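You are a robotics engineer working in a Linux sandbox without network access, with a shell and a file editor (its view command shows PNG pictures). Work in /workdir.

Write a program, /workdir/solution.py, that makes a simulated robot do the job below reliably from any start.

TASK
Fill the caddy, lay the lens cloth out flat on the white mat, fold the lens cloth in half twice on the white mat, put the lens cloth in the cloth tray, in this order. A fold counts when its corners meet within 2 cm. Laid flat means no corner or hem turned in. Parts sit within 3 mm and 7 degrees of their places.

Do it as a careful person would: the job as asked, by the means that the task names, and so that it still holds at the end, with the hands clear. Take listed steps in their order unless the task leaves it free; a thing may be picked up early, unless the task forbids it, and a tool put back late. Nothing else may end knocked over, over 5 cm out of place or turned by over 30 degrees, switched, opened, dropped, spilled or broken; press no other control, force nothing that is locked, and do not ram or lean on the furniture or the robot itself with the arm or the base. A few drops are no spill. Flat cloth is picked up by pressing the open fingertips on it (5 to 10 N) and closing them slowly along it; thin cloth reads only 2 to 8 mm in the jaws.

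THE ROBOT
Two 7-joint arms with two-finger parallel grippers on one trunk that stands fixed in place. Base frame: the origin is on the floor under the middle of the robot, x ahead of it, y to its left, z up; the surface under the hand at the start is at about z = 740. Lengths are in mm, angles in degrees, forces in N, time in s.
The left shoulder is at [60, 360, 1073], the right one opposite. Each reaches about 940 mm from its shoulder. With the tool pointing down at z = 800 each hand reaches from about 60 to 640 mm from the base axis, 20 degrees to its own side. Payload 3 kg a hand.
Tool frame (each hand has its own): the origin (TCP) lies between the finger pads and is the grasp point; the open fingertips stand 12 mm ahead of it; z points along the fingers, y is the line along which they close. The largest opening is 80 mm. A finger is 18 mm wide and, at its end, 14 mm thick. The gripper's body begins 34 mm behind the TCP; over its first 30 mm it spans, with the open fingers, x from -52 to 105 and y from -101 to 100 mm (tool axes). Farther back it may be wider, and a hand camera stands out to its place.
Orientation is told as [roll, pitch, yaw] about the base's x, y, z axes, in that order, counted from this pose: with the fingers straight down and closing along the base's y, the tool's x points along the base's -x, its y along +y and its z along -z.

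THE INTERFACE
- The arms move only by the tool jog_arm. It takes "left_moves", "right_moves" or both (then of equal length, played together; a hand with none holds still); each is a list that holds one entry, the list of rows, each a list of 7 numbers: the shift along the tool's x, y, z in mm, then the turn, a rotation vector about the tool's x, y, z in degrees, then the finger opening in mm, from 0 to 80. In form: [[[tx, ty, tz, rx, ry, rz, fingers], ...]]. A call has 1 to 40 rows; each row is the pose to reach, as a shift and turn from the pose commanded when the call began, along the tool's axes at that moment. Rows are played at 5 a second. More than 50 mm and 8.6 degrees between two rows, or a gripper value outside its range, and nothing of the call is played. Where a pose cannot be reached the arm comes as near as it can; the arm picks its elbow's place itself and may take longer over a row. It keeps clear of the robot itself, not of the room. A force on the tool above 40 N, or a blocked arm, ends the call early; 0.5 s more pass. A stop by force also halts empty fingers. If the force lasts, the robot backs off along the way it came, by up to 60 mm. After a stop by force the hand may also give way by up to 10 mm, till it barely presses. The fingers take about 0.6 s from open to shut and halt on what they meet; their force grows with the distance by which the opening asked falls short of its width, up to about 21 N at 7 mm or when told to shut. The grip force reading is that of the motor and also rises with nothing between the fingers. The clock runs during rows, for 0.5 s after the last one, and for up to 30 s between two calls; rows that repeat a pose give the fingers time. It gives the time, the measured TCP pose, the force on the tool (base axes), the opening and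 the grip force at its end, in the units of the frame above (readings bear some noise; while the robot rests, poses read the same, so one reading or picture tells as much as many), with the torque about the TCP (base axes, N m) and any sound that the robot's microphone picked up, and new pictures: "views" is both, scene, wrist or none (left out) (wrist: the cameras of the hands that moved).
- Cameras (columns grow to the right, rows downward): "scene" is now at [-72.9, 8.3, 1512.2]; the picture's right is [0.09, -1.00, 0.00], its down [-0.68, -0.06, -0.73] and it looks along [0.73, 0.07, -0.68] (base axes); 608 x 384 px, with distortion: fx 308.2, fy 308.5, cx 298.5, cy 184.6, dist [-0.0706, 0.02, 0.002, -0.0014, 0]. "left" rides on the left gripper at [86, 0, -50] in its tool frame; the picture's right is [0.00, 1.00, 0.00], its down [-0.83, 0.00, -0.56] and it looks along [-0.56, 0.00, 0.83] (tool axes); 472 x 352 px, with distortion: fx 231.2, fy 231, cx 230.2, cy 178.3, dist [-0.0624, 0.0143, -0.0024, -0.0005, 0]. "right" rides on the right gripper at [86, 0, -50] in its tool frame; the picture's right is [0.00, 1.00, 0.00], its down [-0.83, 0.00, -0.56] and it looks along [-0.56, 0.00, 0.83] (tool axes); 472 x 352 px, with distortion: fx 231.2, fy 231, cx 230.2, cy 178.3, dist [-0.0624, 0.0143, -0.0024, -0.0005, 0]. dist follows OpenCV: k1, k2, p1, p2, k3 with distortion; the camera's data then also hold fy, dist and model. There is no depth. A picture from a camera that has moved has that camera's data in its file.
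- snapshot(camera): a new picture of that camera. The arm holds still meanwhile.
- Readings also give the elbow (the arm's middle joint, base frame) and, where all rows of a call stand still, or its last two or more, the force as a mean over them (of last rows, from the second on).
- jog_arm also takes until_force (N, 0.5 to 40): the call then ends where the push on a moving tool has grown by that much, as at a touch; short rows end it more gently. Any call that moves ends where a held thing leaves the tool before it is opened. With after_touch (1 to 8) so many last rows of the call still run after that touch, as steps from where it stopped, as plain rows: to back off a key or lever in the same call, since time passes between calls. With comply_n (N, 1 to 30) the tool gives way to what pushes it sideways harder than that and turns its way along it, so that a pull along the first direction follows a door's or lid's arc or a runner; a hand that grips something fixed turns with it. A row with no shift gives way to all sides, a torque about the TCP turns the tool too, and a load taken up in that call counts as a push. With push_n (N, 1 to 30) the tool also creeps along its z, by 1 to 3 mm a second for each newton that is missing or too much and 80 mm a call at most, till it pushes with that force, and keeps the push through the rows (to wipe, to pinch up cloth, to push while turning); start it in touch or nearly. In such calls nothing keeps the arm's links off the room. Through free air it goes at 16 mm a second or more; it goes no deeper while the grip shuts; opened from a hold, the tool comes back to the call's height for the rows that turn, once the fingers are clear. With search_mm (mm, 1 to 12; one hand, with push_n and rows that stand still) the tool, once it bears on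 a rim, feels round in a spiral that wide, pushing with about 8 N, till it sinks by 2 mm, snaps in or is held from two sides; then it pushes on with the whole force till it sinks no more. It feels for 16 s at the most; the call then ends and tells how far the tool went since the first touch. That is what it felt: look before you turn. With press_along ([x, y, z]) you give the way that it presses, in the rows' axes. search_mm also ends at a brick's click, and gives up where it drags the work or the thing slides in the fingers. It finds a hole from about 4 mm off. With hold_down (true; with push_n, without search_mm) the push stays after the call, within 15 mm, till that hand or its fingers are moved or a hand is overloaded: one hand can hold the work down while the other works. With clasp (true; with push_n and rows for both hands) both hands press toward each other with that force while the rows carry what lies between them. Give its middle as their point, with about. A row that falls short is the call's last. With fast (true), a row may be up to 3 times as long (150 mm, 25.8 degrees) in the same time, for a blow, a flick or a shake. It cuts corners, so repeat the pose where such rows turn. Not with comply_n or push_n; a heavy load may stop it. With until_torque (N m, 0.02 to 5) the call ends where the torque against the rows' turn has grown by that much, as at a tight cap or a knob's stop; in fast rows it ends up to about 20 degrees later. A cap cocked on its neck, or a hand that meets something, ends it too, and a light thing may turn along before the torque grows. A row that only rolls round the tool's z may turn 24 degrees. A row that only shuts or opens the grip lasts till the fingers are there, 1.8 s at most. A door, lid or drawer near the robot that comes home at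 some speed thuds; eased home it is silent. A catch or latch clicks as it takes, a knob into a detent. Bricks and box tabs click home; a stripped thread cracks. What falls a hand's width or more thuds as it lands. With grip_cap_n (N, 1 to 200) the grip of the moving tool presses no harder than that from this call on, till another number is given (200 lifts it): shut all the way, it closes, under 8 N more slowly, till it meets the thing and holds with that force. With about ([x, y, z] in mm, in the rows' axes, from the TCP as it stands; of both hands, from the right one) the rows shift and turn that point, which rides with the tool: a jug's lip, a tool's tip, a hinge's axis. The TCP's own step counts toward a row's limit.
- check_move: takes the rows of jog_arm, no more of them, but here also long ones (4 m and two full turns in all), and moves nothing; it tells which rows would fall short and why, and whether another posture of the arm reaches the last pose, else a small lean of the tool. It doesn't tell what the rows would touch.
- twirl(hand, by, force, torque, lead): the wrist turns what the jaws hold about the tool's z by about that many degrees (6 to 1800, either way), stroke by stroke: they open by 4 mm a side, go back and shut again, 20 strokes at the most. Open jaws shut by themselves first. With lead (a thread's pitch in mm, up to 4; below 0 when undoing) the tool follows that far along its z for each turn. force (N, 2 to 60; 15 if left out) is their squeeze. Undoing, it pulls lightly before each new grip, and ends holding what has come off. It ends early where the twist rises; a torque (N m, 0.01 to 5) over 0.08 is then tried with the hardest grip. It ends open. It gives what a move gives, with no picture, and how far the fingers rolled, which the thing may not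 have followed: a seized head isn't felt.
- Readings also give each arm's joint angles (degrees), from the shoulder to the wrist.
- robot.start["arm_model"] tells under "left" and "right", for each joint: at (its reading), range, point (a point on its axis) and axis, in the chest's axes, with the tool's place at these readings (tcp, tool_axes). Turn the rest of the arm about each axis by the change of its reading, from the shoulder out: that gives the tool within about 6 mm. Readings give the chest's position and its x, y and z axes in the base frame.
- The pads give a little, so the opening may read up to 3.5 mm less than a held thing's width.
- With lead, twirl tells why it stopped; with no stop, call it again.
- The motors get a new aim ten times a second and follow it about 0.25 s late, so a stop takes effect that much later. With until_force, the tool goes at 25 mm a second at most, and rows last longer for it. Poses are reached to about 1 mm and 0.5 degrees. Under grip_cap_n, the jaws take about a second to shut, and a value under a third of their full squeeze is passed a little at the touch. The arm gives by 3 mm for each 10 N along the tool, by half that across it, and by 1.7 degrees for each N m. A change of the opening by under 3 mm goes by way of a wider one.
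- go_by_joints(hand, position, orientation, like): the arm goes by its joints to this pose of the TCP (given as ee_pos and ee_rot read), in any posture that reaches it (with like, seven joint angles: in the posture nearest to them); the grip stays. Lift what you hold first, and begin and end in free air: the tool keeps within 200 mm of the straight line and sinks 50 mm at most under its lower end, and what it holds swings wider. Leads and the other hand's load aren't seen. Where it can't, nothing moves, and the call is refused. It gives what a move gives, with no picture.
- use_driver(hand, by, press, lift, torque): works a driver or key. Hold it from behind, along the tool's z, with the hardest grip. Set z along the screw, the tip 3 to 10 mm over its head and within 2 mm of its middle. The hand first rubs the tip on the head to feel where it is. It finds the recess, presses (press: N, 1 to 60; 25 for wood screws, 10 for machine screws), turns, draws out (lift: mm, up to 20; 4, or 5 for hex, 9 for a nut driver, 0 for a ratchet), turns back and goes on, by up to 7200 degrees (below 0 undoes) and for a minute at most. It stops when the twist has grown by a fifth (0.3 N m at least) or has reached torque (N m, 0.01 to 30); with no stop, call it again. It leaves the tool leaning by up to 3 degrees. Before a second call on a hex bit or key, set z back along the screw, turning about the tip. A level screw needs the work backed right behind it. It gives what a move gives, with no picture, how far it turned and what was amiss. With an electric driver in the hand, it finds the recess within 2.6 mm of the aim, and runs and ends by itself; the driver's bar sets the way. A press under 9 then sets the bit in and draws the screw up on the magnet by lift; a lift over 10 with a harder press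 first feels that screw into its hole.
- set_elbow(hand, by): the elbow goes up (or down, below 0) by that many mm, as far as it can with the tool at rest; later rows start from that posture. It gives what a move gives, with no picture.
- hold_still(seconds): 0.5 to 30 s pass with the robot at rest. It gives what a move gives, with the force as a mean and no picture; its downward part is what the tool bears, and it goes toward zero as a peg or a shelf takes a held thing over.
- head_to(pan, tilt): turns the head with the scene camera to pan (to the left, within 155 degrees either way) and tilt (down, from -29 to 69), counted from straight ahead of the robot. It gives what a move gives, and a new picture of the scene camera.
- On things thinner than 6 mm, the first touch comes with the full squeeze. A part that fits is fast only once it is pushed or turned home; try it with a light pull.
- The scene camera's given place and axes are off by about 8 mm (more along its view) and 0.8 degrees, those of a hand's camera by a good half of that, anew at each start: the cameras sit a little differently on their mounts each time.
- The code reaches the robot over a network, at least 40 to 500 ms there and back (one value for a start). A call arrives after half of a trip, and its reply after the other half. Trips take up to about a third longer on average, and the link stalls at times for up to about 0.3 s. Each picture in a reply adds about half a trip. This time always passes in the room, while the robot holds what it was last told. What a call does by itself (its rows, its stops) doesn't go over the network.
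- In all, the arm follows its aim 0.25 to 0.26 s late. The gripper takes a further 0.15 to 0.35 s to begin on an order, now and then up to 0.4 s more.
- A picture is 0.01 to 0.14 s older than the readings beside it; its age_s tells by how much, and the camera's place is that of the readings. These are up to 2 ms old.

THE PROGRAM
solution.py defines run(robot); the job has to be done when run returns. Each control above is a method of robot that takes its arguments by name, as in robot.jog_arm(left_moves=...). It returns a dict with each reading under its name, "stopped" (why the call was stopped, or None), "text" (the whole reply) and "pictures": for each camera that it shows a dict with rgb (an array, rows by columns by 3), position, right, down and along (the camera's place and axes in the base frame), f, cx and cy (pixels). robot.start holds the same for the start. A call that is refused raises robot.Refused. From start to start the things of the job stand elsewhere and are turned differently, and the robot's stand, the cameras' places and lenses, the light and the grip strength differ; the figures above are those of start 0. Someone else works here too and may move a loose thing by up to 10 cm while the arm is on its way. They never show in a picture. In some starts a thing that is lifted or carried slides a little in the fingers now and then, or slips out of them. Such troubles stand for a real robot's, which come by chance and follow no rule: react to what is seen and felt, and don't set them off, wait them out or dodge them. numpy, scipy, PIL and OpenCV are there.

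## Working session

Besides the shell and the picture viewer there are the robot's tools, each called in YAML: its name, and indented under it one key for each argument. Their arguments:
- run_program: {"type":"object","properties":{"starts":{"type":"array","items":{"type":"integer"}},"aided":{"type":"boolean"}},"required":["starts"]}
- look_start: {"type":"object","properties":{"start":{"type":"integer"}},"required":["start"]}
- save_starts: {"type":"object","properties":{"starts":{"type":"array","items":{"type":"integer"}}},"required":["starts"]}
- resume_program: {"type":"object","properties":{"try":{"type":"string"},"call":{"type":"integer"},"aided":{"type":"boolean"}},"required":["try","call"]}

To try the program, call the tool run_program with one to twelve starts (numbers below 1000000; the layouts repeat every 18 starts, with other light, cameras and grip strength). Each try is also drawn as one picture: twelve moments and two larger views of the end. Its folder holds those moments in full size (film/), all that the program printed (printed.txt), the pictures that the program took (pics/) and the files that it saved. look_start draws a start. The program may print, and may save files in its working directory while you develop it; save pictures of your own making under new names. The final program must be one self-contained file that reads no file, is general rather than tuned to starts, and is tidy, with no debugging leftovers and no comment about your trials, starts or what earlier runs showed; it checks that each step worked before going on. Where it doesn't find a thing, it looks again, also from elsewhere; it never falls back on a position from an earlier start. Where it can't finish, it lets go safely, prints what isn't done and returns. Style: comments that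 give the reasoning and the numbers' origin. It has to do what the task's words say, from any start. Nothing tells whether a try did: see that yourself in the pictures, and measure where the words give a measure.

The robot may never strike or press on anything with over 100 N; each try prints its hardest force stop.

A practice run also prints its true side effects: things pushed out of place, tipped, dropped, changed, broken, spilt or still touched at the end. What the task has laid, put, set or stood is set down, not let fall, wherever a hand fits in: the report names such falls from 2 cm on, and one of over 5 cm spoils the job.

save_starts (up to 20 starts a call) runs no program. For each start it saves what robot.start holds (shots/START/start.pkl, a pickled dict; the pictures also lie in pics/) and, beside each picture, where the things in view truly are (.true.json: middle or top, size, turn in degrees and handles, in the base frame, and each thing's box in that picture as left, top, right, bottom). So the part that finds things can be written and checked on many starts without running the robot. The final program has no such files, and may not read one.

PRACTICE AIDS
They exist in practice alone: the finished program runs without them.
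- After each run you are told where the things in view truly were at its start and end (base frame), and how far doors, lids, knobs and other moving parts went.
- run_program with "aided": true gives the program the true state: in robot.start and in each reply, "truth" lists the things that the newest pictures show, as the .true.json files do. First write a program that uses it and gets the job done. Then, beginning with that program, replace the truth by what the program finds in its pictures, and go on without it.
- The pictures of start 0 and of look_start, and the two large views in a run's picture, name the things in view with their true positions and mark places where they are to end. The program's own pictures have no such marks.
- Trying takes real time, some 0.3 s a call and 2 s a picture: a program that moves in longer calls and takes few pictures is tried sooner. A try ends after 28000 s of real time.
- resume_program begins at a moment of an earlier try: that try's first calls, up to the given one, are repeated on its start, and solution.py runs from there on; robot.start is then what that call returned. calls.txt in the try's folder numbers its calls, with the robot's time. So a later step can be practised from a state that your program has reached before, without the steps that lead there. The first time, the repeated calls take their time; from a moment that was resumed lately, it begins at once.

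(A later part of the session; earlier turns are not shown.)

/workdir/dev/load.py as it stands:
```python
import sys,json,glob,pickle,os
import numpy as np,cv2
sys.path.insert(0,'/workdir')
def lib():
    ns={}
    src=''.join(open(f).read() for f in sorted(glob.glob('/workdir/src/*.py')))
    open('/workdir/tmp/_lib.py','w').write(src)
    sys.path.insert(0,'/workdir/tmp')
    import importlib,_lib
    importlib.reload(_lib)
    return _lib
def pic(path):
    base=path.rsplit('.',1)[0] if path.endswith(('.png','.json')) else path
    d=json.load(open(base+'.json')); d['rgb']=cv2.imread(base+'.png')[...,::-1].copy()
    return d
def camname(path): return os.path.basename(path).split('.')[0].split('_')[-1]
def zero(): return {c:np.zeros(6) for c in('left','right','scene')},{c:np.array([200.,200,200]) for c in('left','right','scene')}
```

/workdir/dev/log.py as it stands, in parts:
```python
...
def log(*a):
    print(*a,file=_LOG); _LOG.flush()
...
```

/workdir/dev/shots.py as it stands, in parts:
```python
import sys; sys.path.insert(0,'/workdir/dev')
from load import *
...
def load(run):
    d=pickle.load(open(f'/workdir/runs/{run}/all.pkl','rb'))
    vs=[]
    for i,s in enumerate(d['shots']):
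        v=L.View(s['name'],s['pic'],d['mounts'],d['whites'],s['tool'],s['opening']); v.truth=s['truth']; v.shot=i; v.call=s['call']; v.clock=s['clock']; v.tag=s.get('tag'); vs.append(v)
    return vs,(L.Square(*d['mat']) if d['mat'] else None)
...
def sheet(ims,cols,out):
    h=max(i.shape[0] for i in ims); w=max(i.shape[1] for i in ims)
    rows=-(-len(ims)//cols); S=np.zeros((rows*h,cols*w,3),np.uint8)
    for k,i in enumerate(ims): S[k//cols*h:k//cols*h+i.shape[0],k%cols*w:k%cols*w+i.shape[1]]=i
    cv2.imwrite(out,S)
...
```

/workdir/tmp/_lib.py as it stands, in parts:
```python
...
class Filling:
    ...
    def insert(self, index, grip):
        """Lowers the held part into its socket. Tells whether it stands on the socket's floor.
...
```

View /workdir/tmp/a.png

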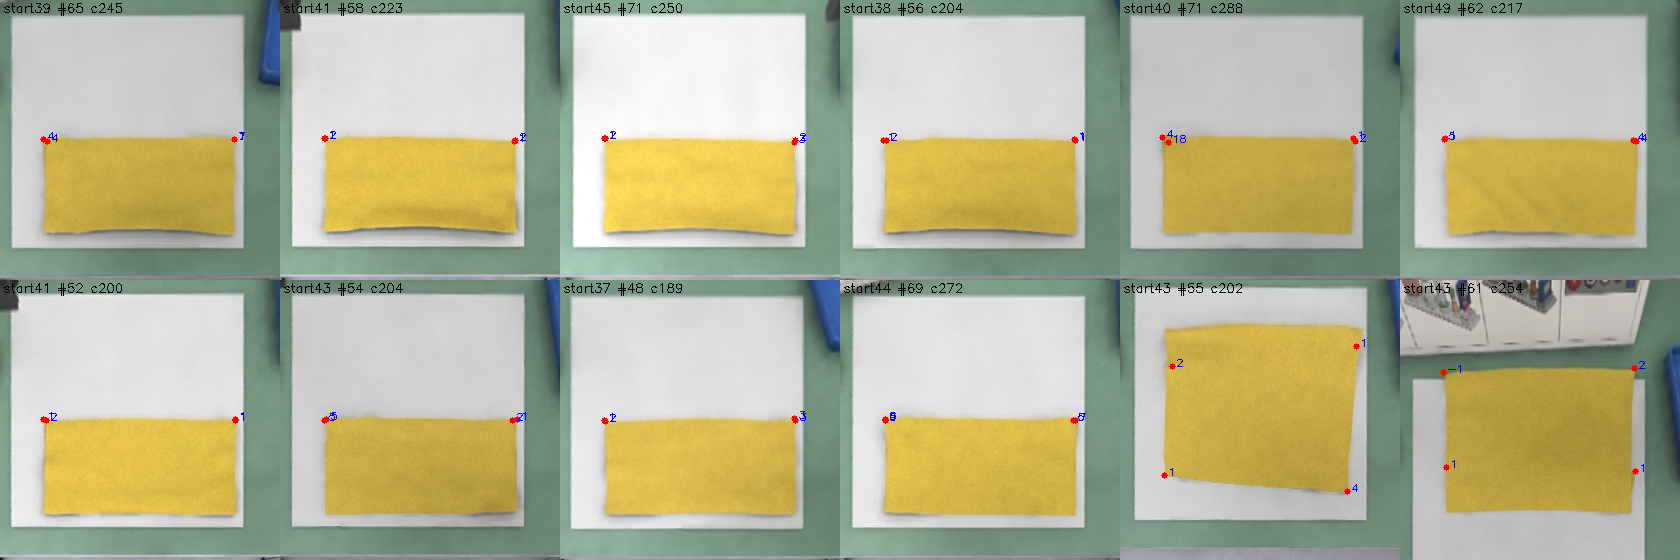

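```bash
cd /workdir && cat > tmp/dur.py <<'E'
import sys,re,glob
for f in sorted(glob.glob('/workdir/runs/09[45]*/log.txt')):
    t=open(f).read(); T={int(l.split()[0]):float(l.split()[1]) for l in open(f.replace('log','calls')) if l[0].isdigit()}
    for m in re.finditer(r'AB pinched (?:#\d+ )?c(\d+) (?:\d+s )?x (\[.*?\]) y (\[.*?\]) z.*?max (\d+) (.*)',t):
        c=int(m[1]); print(f[14:25],'F2' if int(m[4])<300 else 'F1',[round(T[i]-T[i-1],1) for i in range(c-6,c-1)],m[2].replace(' ',''),m[3].replace(' ',''),m[5])
E
python3 tmp/dur.py | sort -k2,2 -s; ls runs/095_start45/pics | wc -l; sed -n 268,273p runs/095_start45/calls.txt; cat runs/095_start45/printed.txt | head
```

```text
095_start38 F1 [1.3, 1.2, 1.8, 4.5, 11.8] [614,855,855,612] [222,216,-58,-55] l w2.3 r w2.1
095_start39 F1 [1.2, 1.1, 1.8, 1.2, 12.3] [613,844,846,611] [324,313,40,47] l w1.8 r w2.3
095_start40 F1 [1.2, 1.8, 1.2, 8.1, 1.8] [622,622,831,853] [321,43,36,303] l w1.7 r w2.0
095_start40 F1 [1.2, 1.2, 1.2, 1.8, 6.9] [610,608,842,840] [322,44,40,311] l w1.8 r w2.1
095_start41 F1 [1.3, 1.4, 1.9, 6.1, 2.0] [620,853,852,616] [326,322,45,47] l w1.9 r w1.9
095_start44 F1 [1.8, 1.1, 1.8, 1.1, 7.2] [849,613,615,851] [226,219,-58,-51] l w1.8 r w2.3
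095_start45 F1 [1.3, 1.9, 1.3, 1.9, 10.1] [615,851,849,618] [321,319,43,42] l w2.1 r w2.0
095_start47 F1 [1.1, 1.2, 3.9, 3.4, 1.6] [610,612,852,850] [-54,223,225,-50] l w2.1 r w2.0
095_start49 F1 [1.2, 1.9, 1.2, 1.8, 7.9] [608,610,846,846] [94,371,373,98] l w2.1 r w1.9
094_start37 F2 [2.4, 2.2, 4.7, 7.5, 1.8] [727,736,729,717] [-335,-335,-92,-94] l w7.4 r w2.4
094_start38 F2 [1.6, 1.8, 4.9, 3.6, 0.9] [736,732,727,724] [197,-34,-29,194] l w2.6 r w8.2
094_start40 F2 [2.4, 1.2, 1.8, 6.7, 0.8] [722,720,704,714] [62,78,299,294] l w2.0 r w2.4
094_start41 F2 [1.9, 2.0, 5.5, 7.5, 1.4] [723,736,729,716] [63,68,307,307] l w3.1 r w5.8
094_start43 F2 [2.1, 1.8, 10.4, 2.4, 0.8] [731,716,718,730] [65,69,304,302] l w2.4 r w5.8
094_start44 F2 [2.1, 1.2, 1.7, 7.0, 0.9] [712,712,729,726] [198,-37,-37,200] l w3.2 r w1.8
094_start45 F2 [1.7, 1.9, 9.7, 7.1, 1.5] [718,729,734,722] [58,60,300,292] l w2.3 r w1.7
094_start47 F2 [2.0, 1.8, 4.5, 7.0, 1.3] [730,729,709,731] [-49,196,203,-30] l w1.7 r w1.6
094_start47 F2 [2.2, 1.2, 1.8, 15.4, 1.4] [724,748,746,712] [-46,181,185,-26] l w2.5 r w1.9
094_start50 F2 [2.1, 1.2, 1.7, 7.7, 0.8] [717,749,743,697] [54,286,286,59] l w2.2 r w2.1
094_start50 F2 [2.2, 1.1, 1.8, 6.0, 0.9] [715,731,727,690] [54,289,282,71] l w1.9 r w3.0
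095_start38 F2 [1.2, 1.8, 5.4, 2.4, 0.9] [735,721,744,733] [203,203,-11,-36] l w1.9 r w7.3
095_start39 F2 [2.0, 1.8, 5.3, 7.2, 0.8] [750,730,725,727] [276,278,67,67] l w2.9 r w1.9
095_start40 F2 [2.0, 1.8, 6.0, 3.0, 0.8] [732,735,730,724] [305,66,68,283] l w2.7 r w1.9
095_start41 F2 [1.4, 1.4, 5.0, 7.6, 1.6] [743,725,716,712] [283,291,64,46] l w2.0 r w2.0
095_start44 F2 [1.2, 1.8, 6.2, 2.1, 0.8] [708,710,730,716] [202,199,-37,-33] l w2.8 r w2.2
095_start45 F2 [2.1, 1.9, 10.0, 7.2, 1.0] [748,734,718,716] [275,274,66,54] l w2.5 r w6.4
095_start49 F2 [2.0, 1.8, 7.7, 7.0, 1.6] [720,727,727,708] [106,343,340,118] l w2.6 r w2.7
196
268 588.3 s jog_arm
269 590.2 s jog_arm
270 600.2 s jog_arm
271 607.4 s jog_arm
272 608.4 s jog_arm
273 608.6 s snapshot
TROUBLE dev time cap
```

```bash
cd /workdir && cat > tmp/hist.py <<'E'
import re,glob,numpy as np
D=[]
for f in glob.glob('/workdir/runs/0[6-9]*/log.txt'):
    seen=set()
    for m in re.finditer(r'SEE.*sides \[(\d+), (\d+), (\d+), (\d+)\] max \d+ top (\d+)',open(f).read()):
        s=tuple(int(x) for x in m.groups()[:4])
        if s in seen: continue
        seen.add(s)
        for k in (0,1):
            if min(s[k],s[k+2])>268 and abs(s[1-k]-s[3-k])<9: D+=[(278-s[1-k])/2,(278-s[3-k])/2]
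D=np.array(D); print(len(D)); h,e=np.histogram(D,np.arange(6,142,2))
print(' '.join(f'{int(a)+1}:{b}' for a,b in zip(e,h) if b))
E
python3 tmp/hist.py; cat > tmp/v.py <<'E'
import sys,re; sys.path.insert(0,'/workdir/dev')
from shots import *
ims=[]
for run,i in (('095_start45',67),('095_start45',69),('095_start40',54),('095_start40',56),('095_start40',58),('095_start45',65)):
    vs,_=load(run); v=vs[i]; g=v.raw[...,:2].sum(-1); g=cv2.GaussianBlur(g,(0,0),1.2); hp=g/cv2.GaussianBlur(g,(0,0),14)
    im=np.clip(v.raw*(hp**2.5)[...,None],0,255).astype(np.uint8)[...,::-1].copy(); im=cv2.resize(im,None,fx=1.15,fy=1.15,interpolation=cv2.INTER_CUBIC); cv2.putText(im,f'{run} {i} {v.name}',(3,12),0,.5,(0,0,255),1); ims.append(im)
sheet(ims,3,'/workdir/tmp/a.png')
E
python3 tmp/v.py
```

```text
314
7:3 31:1 33:2 37:1 39:1 41:1 43:2 45:3 47:1 51:2 53:7 55:2 57:1 59:1 61:2 63:8 65:4 67:2 69:1 129:2 131:1 133:3 135:7 137:56 139:11
```

View /workdir/tmp/a.png

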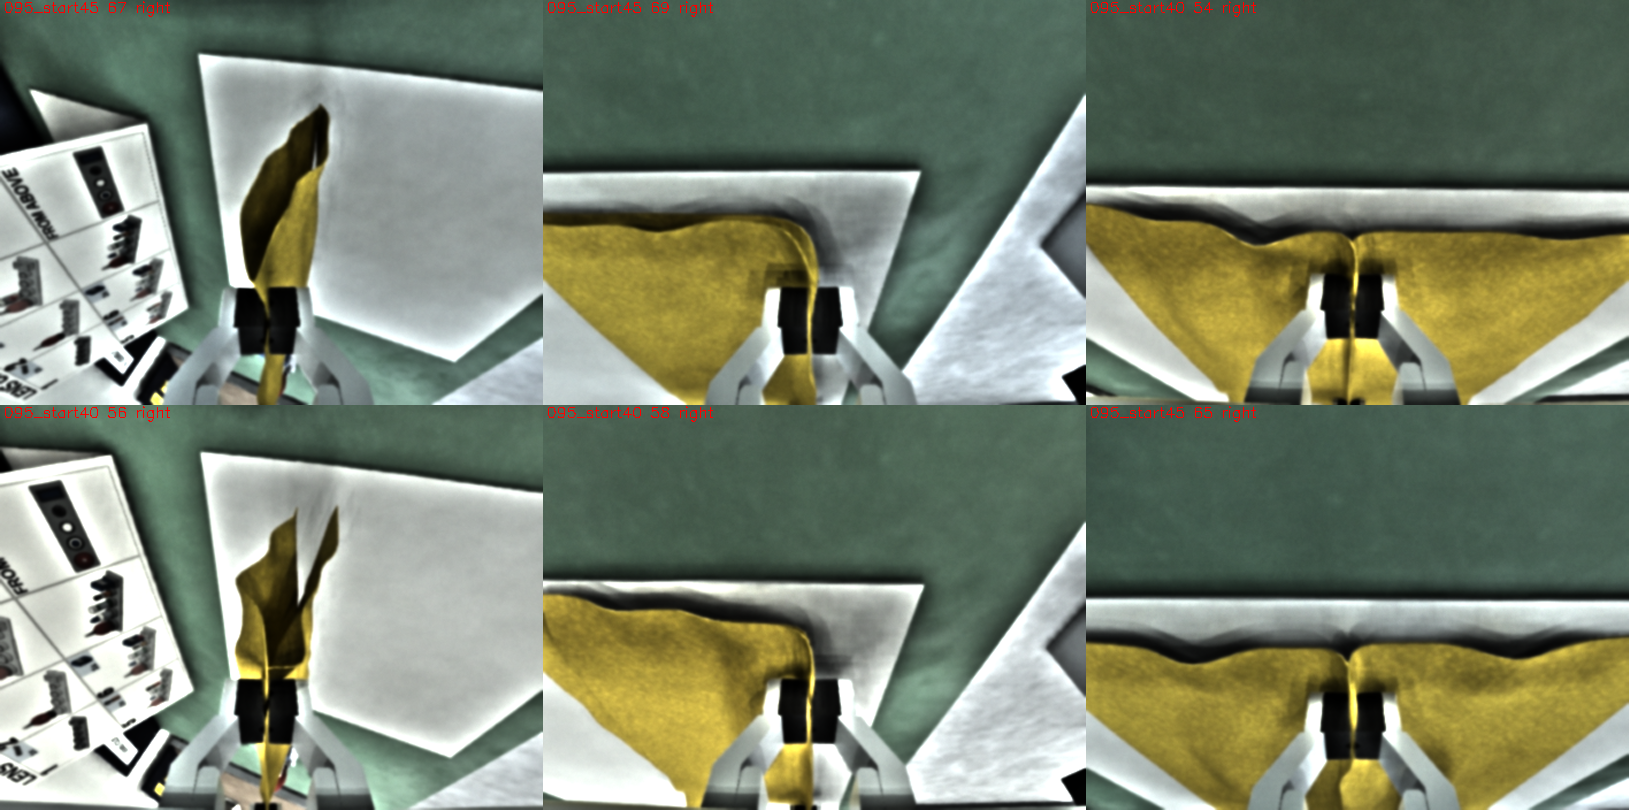

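```bash
cd /workdir && wc -l src/*.py && cat src/85_fold.py src/99_main.py
```

```text
    43 src/00_head.py
   232 src/10_arms.py
   164 src/20_view.py
   145 src/30_mat.py
   312 src/40_parts.py
    66 src/50_bench.py
   475 src/60_caddy.py
   144 src/70_sheet.py
   460 src/80_cloth.py
   315 src/85_fold.py
    12 src/99_main.py
  2368 total



class Folding(Spreading):
    """Folds the flat cloth twice and puts it in the tray.

    For a fold both hands pinch the middle line and lift it, so that the halves hang side by side and their ends meet
    by their own weight. Then they are laid down together.
    """

    # For laying halves 140 long: how far the fingertips are short of their goal, how high, and how far they trail
    # the hand. Trailing fingers hold the crease as it is going to lie, which keeps the layers in line.
    LAYING = ((180, 156, 22), (180, 124, 22), (120, 91, 22), (25, 31, 8), (0, 8, 0))
    CREASE = 24.0       # the crease comes to lie this far beyond the fingertips
    PATIENCE = 2000.0   # seconds; enough to spread and fold the cloth five times over

    def __init__(self, bench):
        super().__init__(bench)
        self.tray_hand = "right" if bench.tray.middle[1] < self.mat.middle[1] else "left"
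        self.home = None                            # where the tray belongs, while it stands beside the mat
        self.wall = -90 * SIDE[self.tray_hand]      # about the way that its wall on the mat's side faces
        self.entry = -self.wall                     # and the way that the cloth has come into it

    def run(self):
        try:
            self.work()
        finally:
            self.put_down()
            self.return_tray()

    def work(self):
        """Goes on from how the cloth is seen to lie. A step that has spoilt it leads back to spreading."""
        stages = ((None, self.spread), (self.is_flat, self.fold_first), (self.is_halved, self.fold_second),
                  (self.is_quartered, self.stow), (self.is_stowed, None))
        stage, near = 0, Shape(self.bench.first_views[0])
        near = near.middle if near.found else self.place
        while self.arms.reply["clock"] < self.PATIENCE:
            try:
                shape = self.find(near)
                near = shape.middle
                stage = next((s for s in (stage + 1, stage) if s and stages[s][0](shape)), 0)
                if stages[stage][1] is None:
                    return
                near = stages[stage][1](shape)
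            except Mishap:
                near = self.place if self.holding else near
                self.put_down()
        raise Trouble("the cloth would not lie as it should")

    def spread(self, shape):
        """A tray that stands beside the mat would be in the way, so it is emptied and put back first."""
        if self.home is None:
            return super().spread(shape)
        if not self.on_mat(shape):
            self.gather(shape)
            self.put_down()
        self.return_tray()
        return self.place

    def on_mat(self, shape):
        return self.mat.beyond(shape.rim).max() < 1

    def is_flat(self, shape):
        return (self.on_mat(shape) and shape.is_oblong(272, 292, 0.94) and shape.share > 0.935 and shape.blunt() < 22
                and abs(shape.turn - self.mat.turn) < 8 and shape.middle[0] < self.place[0] + 20)

    def is_halved(self, shape):
        """Layers that are out of line make the strip longer than the cloth's side, and blunt its corners."""
        return (self.on_mat(shape) and shape.is_oblong((133, 268), (150, 285), 0.9) and shape.blunt() < 20
                and abs(shape.turn) < 12)

    def is_quartered(self, shape):
        """The lower half's corners may be hidden, but if it lies askew, the outline is off a quarter's size."""
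        return (self.on_mat(shape) and shape.is_oblong(136, 151, 0.85) and abs(shape.turn) < 20
                and self.corners_meet(shape, -45 * SIDE[self.tray_hand], MAT_TOP, strokes=2))

    def is_stowed(self, shape):
        return (self.bench.tray.beyond(shape.rim).max() < 8 and shape.is_oblong(120, 172, 0.78)
                and self.corners_meet(shape, self.entry + 180, TRAY_FLOOR))

    # ---- folding

    def laying(self, takes, middle, turn, end, way):
        """The stations from the pinch at middle to the end of the laying; the cloth is set square on the way."""
        pivot = lifted(middle, CLOTH_TOP)
        return [{h: shifted(tipped(spun(p, middle, self.mat.turn - turn), pivot, way, trail),
                            *(end - middle - back * way), height) for h, p in takes.items()}
                for back, height, trail in self.LAYING]

    def lay_ridge(self, stations, way):
        """Lifts the pinched line and lays it. The hands move on as they open, which tips the crease over flat."""
        self.lift(HANDS, 50, step=15)
        self.together({h: shifted(self.arms.aim[h], z=115) for h in HANDS}, step=20, rest=2)
        self.together(stations[0], step=25, turn=4, rest=3)
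        self.together(*stations[1:], step=20, turn=4, rest=1)
        self.holding = set()
        steps = ((0, 10), (0, 20), (8, 30), (18, 40), (28, 50), (38, 50), (45, 50), (45, 50))
        self.arms.play({h: [(shifted(p, *(on * way)), opening) for on, opening in steps] for h, p in stations[-1].items()})
        self.lift(HANDS, 100, step=30)

    def fold_first(self, shape):
        """Folds along the line across the table, by a pinch 22 inside either side hem."""
        spans = {h: shape.span(heading(shape.turn), SIDE[h] * (shape.size[1] / 2 - 22)) for h in HANDS}
        middle = shape.at(np.mean(list(spans.values())), 0)
        ends = shape.span(heading(shape.turn + 90))
        takes = {h: self.touching(h, middle + (hem - 22 * SIDE[h]) * heading(shape.turn + 90), [shape.turn - 90 * SIDE[h]])
                 for h, hem in zip(("right", "left"), ends)}
        # Should the fold go wrong, its upper hem is as good as one that has trailed, and it opens out by that.
        self.trailed, self.layings = self.FAR, 0
        self.come_down(takes, 62, short=5)
        for hand, take in takes.items():
            self.press_evenly(hand, take, 7.5)
        self.close_slowly(HANDS, [*range(58, 0, -4), 0, 0, 0])
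        # The crease goes 12 inside the mat's near edge, for the far hand's reach in the second fold.
        way = -heading(self.mat.turn)
        end = np.array([self.mat.middle[0] - self.mat.side / 2 + 12 + self.CREASE, self.place[1]])
        self.lay_ridge(self.laying(takes, middle, shape.turn, end, way), way)
        return end + [CLOTH_SIDE / 4 - self.CREASE, 0]

    def fold_second(self, shape):
        """Folds the strip along the line ahead."""
        way = heading(self.mat.turn + 90) * SIDE[self.tray_hand]        # the crease is to face the tray
        middle = shape.at(0, shape.span(heading(shape.turn + 90)).mean())
        self.trailed = None
        # The half that comes to lie below goes the long way round the bend at the fingertips, and gets 7 more.
        takes = self.pinch_strip(shape, middle - 3.5 * way)
        # Ending 15 past the mat's middle, the hems touch down just on the mat.
        for on in sorted(range(-35, 130, 10), key=lambda on: abs(on - 15)):
            end = np.array([middle[0], self.mat.middle[1]]) + on * way
            stations = self.laying(takes, middle, shape.turn, end, way)
            if all(self.fits(h, p) and self.fits(h, shifted(p, *(45 * way))) for s in stations for h, p in s.items()):
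                break
        self.lay_ridge(stations, way)
        return end + (self.CREASE - CLOTH_SIDE / 4) * way

    def pinch_strip(self, shape, middle):
        """Takes both layers of the strip into each hand, and gives the hands' poses.

        Fingertips move only the layer that they touch. So one hand pinches on the very crease, where the layers are
        one, and lightly, since the mat would hold the lower layer back. At the other end the upper hem is slid back
        and the lower one pinched. The upper layer then rides into the jaws, lying snugly on that ridge.
        """
        arms, far, near = self.arms, self.near_hand, OTHER[self.near_hand]
        ahead = heading(shape.turn)
        crease, hem = shape.span(ahead, (middle - shape.middle) @ left_of(ahead))

        def at(hand, x, lean):
            return on_edge(middle + x * ahead, CLOTH_TOP, shape.turn - 180 * SIDE[hand], lean * ahead)

        # To leave room for the other's palm, the near hand leans back by 38, camera up, and waits behind the crease.
        self.come_down({near: shifted(at(near, crease - 12, 38), z=8), far: at(far, hem - 9, 2)}, 62, short=5)
        # The crease and the hems are wavy, so each hand takes its aim from close by.
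        crease -= layer_edges(self.bench.look(near), middle + crease * ahead, -ahead)[0].min()
        for tries_left in (3, 2, 1, 0):
            lower, upper = hem + layer_edges(self.bench.look(far), middle + hem * ahead, ahead)
            bare = lower - upper
            if bare.min() > 11 or bare.max() > 19 or not tries_left:
                break
            # About 5 of the stroke are lost before the hem follows.
            self.press_evenly(far, at(far, upper.min() - 9, 2), 7)
            self.stroke(far, (bare.mean() - 18) * ahead, 7)
            self.lift([far], 8)
        # Leaning by 18, the far fingertips touch with one edge, and their last 6 mm stand clear over the upper hem.
        takes = {near: at(near, crease + 5, 38), far: at(far, min(upper.max() + 11, lower.min() - 2), -18)}
        self.press(near, takes[near], 7)
        self.ease(near, 2)
        self.press_evenly(far, takes[far], 7)
        self.close_slowly(HANDS, [*range(58, 23, -4), 24, 24])
        try:
            self.close_slowly(HANDS, [16, 8, 0, 0, 0])
        except Slip:
            for hand in sorted(set(HANDS) - self.holding):
                arms.go(hand, shifted(takes[hand], z=10), (shifted(takes[hand], z=10), 62), rest=3)
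                self.press(hand, takes[hand], 6)
                self.close_slowly([hand], [*range(58, 0, -4), 0, 0, 0])
        # 4 mm more between the hands draw the ridge straight; the far hand stands up to leave room for its palm.
        apart = {near: -2 * ahead, far: 2 * ahead}
        upright = {near: 0.0, far: np.r_[0, 0, 0, 0, 8 * ahead]}
        self.together({h: shifted(arms.aim[h], *apart[h], 6) + upright[h] for h in HANDS})
        return {h: shifted(takes[h], *apart[h]) + upright[h] for h in HANDS}

    def corners_meet(self, shape, facing, ground, strokes=0):
        """Checks the open corner, which points about that way, from close by. A top layer that has fallen short is
        stroked toward the corners under it, so many times at most."""
        facing -= wrap(facing - shape.turn - 45, 90)
        out = heading(facing)
        corner = shape.corner(out)
        # From outside the corner the camera sees each layer's edge.
        looks = [(h, within_reach(h, pose(corner - 5 * out, ground + 88, facing + end))) for h in HANDS
                 for end in (-540, -180, 180)]
        hand, look = min(looks, key=lambda c: np.linalg.norm(c[1][4:]) + 5 * max(-yaw_room(*c), 0))
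        for strokes_left in range(strokes, -1, -1):
            self.travel({**self.make_way(hand, corner), hand: look}, {hand: 80})
            seen = open_corner(self.bench.look(hand), corner, facing, ground + 3)
            if seen is None or cdist(seen[1], seen[1]).max() > 18:
                return False
            top, tips = seen
            short = cdist([top], tips).max()
            start = self.touching(hand, top - 30 * out, [look[3], *self.far_yaws(hand, top)], ground + 10)
            if not (strokes_left and 14 < short < 45) or start is None:
                return short < 20
            self.come_down({hand: start}, 10, short=12)
            self.press(hand, start, 3)
            self.stroke(hand, tips.mean(0) - 5 * out - top, 3)
            self.lift([hand], 30)

    # ---- to the tray

    TRAIL = 100.0       # the towed cloth turns like a trailer whose axle is this far behind the grip
    BITE = 10.0         # the fingers close this far behind the corner's tip

    def stow(self, shape):
        """Draws the cloth low over the table into the tray, by the corner where both creases meet. All layers are one
        there; any other grip shifts them, and hanging from one hand the cloth would lose its shape.

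        That corner ends up at the tray's far side, which is out of reach where the tray stands. So the tray is first
        slid up beside the mat, with its diagonal along the way that the cloth comes.
        """
        hand = self.tray_hand
        tray = self.find_tray(self.bench.tray.middle)
        self.home = self.home or tray
        # 8 clear of the mat, and whole on the table.
        station = self.mat.middle + [-80, SIDE[hand] * ((self.mat.side + TRAY_SIDE * 2 ** 0.5) / 2 + 8)]
        self.slide_tray(station, azimuth(self.closed_corner(shape)[0] - station) + 45 * SIDE[hand])
        tray, shape = self.bench.tray, self.find(shape.middle)
        if not shape.is_oblong(120, 165, 0.8):
            return shape.middle
        grip, facing = self.closed_corner(shape)
        self.come_down({hand: on_edge(grip, MAT_TOP + 3, facing - 180 * SIDE[hand], (0, 0))}, 76, short=0)
        # Without pressing: the fingers push both creases inward, and the corner rises between them.
        self.arms.play({hand: [(self.arms.aim[hand], w) for w in [*range(72, 0, -4), 0, 0, 0]]})
        self.holding.add(hand)
        self.check()
        self.entry = tray.turn + 45 + 90 * round((azimuth(tray.middle - grip) - tray.turn - 45) / 90)
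        end = tray.middle + (dist(grip, shape.middle) + 3) * heading(self.entry)
        self.carry({hand: self.towing(grip, facing, end)}, step=20, turn=6, rest=1)
        self.holding = set()
        self.arms.play({hand: [(self.arms.aim[hand], w) for w in (8, 16, 24, 32, 40, 40)]})
        self.lift([hand], 80)
        return tray.middle

    def closed_corner(self, shape):
        """Where to grip it, and the way that it points."""
        facing = shape.turn + 135 * SIDE[self.tray_hand]
        return shape.corner(heading(facing)) - self.BITE * heading(facing), facing

    def towing(self, grip, facing, end):
        """Poses along a curve. The hand turns just as the cloth does: a twist would fan the layers out."""
        t = np.linspace(0, 1, 60)[:, None]
        points = grip, grip + 20 * heading(facing), end - 0.6 * dist(grip, end) * heading(self.entry), end
        curve = sum(k * (1 - t) ** (3 - i) * t ** i * p for i, (k, p) in enumerate(zip((1, 3, 3, 1), points)))
        gone = np.r_[0, np.cumsum(np.linalg.norm(np.diff(curve, axis=0), axis=1))]
        way, axle = [], grip - self.TRAIL * heading(facing)
        for s in np.linspace(0, gone[-1], int(gone[-1] / 14) + 2)[1:]:
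            xy = np.array([np.interp(s, gone, c) for c in curve.T])
            axle = xy - self.TRAIL * unit(xy - axle)
            # The corner passes 25 over the rim, and comes down once the cloth's middle is in.
            z = np.interp(gone[-1] - s, (0, 10, 70, 230, 290), TRAY_RIM + np.array([-10, -6, 25, 25, 0]))
            yaw = facing + wrap(azimuth(xy - axle) - facing) - 180 * SIDE[self.tray_hand]
            way.append(on_edge(xy, min(z, MAT_TOP + 6 + s / 2), yaw, (0, 0)))
        return way

    def find_tray(self, near):
        """The tray is loose, so it is looked for anew each time."""
        for offset in ((0, 0), (-100, 120), (-100, -120)):
            xy = near + offset
            for _ in range(2):
                view = self.view_from_above(self.tray_hand, xy)
                rough = find_tray([view])
                if rough is None:
                    break
                xy, tray = rough.middle, fit_tray(view, rough)
                if tray is not None:
                    self.bench.tray = tray
                    return tray
        raise Trouble("the cloth tray was not found")

    def slide_tray(self, middle, facing):
        """Slides the tray to this place, with its wall on the mat's side facing this way."""
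        arms, hand, side = self.arms, self.tray_hand, SIDE[self.tray_hand]

        # The hand holds that wall or the near one, where the cloth has only its hems, and stays clear above these.
        def holds(at, facing, near_wall, aside, lean):
            along = facing - 90 * side
            outs = heading(facing), heading(along)
            xy = at + (TRAY_SIDE / 2 - 1.5) * outs[near_wall] + aside * (-outs[0] if near_wall else outs[1])
            return on_edge(xy, TRAY_RIM - 10, facing if near_wall else along, -lean * outs[1])

        grips = [(False, 45, 0), (True, 45, 0), (True, 65, 0)] + [(False, 60, lean) for lean in range(0, 39, 2)]
        for _ in range(3):
            tray = self.bench.tray
            now = self.wall + wrap(tray.turn - self.wall, 90)
            if dist(tray.middle, middle) < 15 and abs(now - facing) < 6:
                return
            places = [(tray.middle + share * (middle - tray.middle), now + share * (facing - now))
                      for share in np.linspace(0, 1, 12)]
            ways = ([holds(*place, *grip) for place in places] for grip in grips)
            way = next((way for way in ways if all(spare_reach(hand, p) > 12 for p in way)), None)
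            if way is None:
                raise Trouble("the cloth tray is out of reach")
            self.come_down({hand: way[0]}, 20, short=0)
            arms.grip({hand: 0})
            if arms.width(hand) >= self.EMPTY:
                arms.go(hand, *[shifted(p, z=1) for p in way], step=20, turn=5, rest=1)
                self.wall = facing
            arms.grip({hand: 16}, rows=2)
            self.lift([hand], 60)
            self.find_tray(middle)
        raise Trouble("the cloth tray would not slide")

    def return_tray(self):
        if self.home is not None:
            side = SIDE[self.tray_hand]
            self.slide_tray(self.home.middle, wrap(self.home.turn, 90) - 90 * side)
            self.home = None


def run(robot):
    bench, undone = Bench(robot), "filling the caddy, and all work on the lens cloth"
    try:
        bench.survey()
        Filling(bench).run()
        undone = "laying out, folding and stowing the lens cloth"
        Folding(bench).run()
    except (Trouble, robot.Refused) as trouble:
        print(f"Not done: {undone} ({trouble}).")
    bench.park(*HANDS)
```

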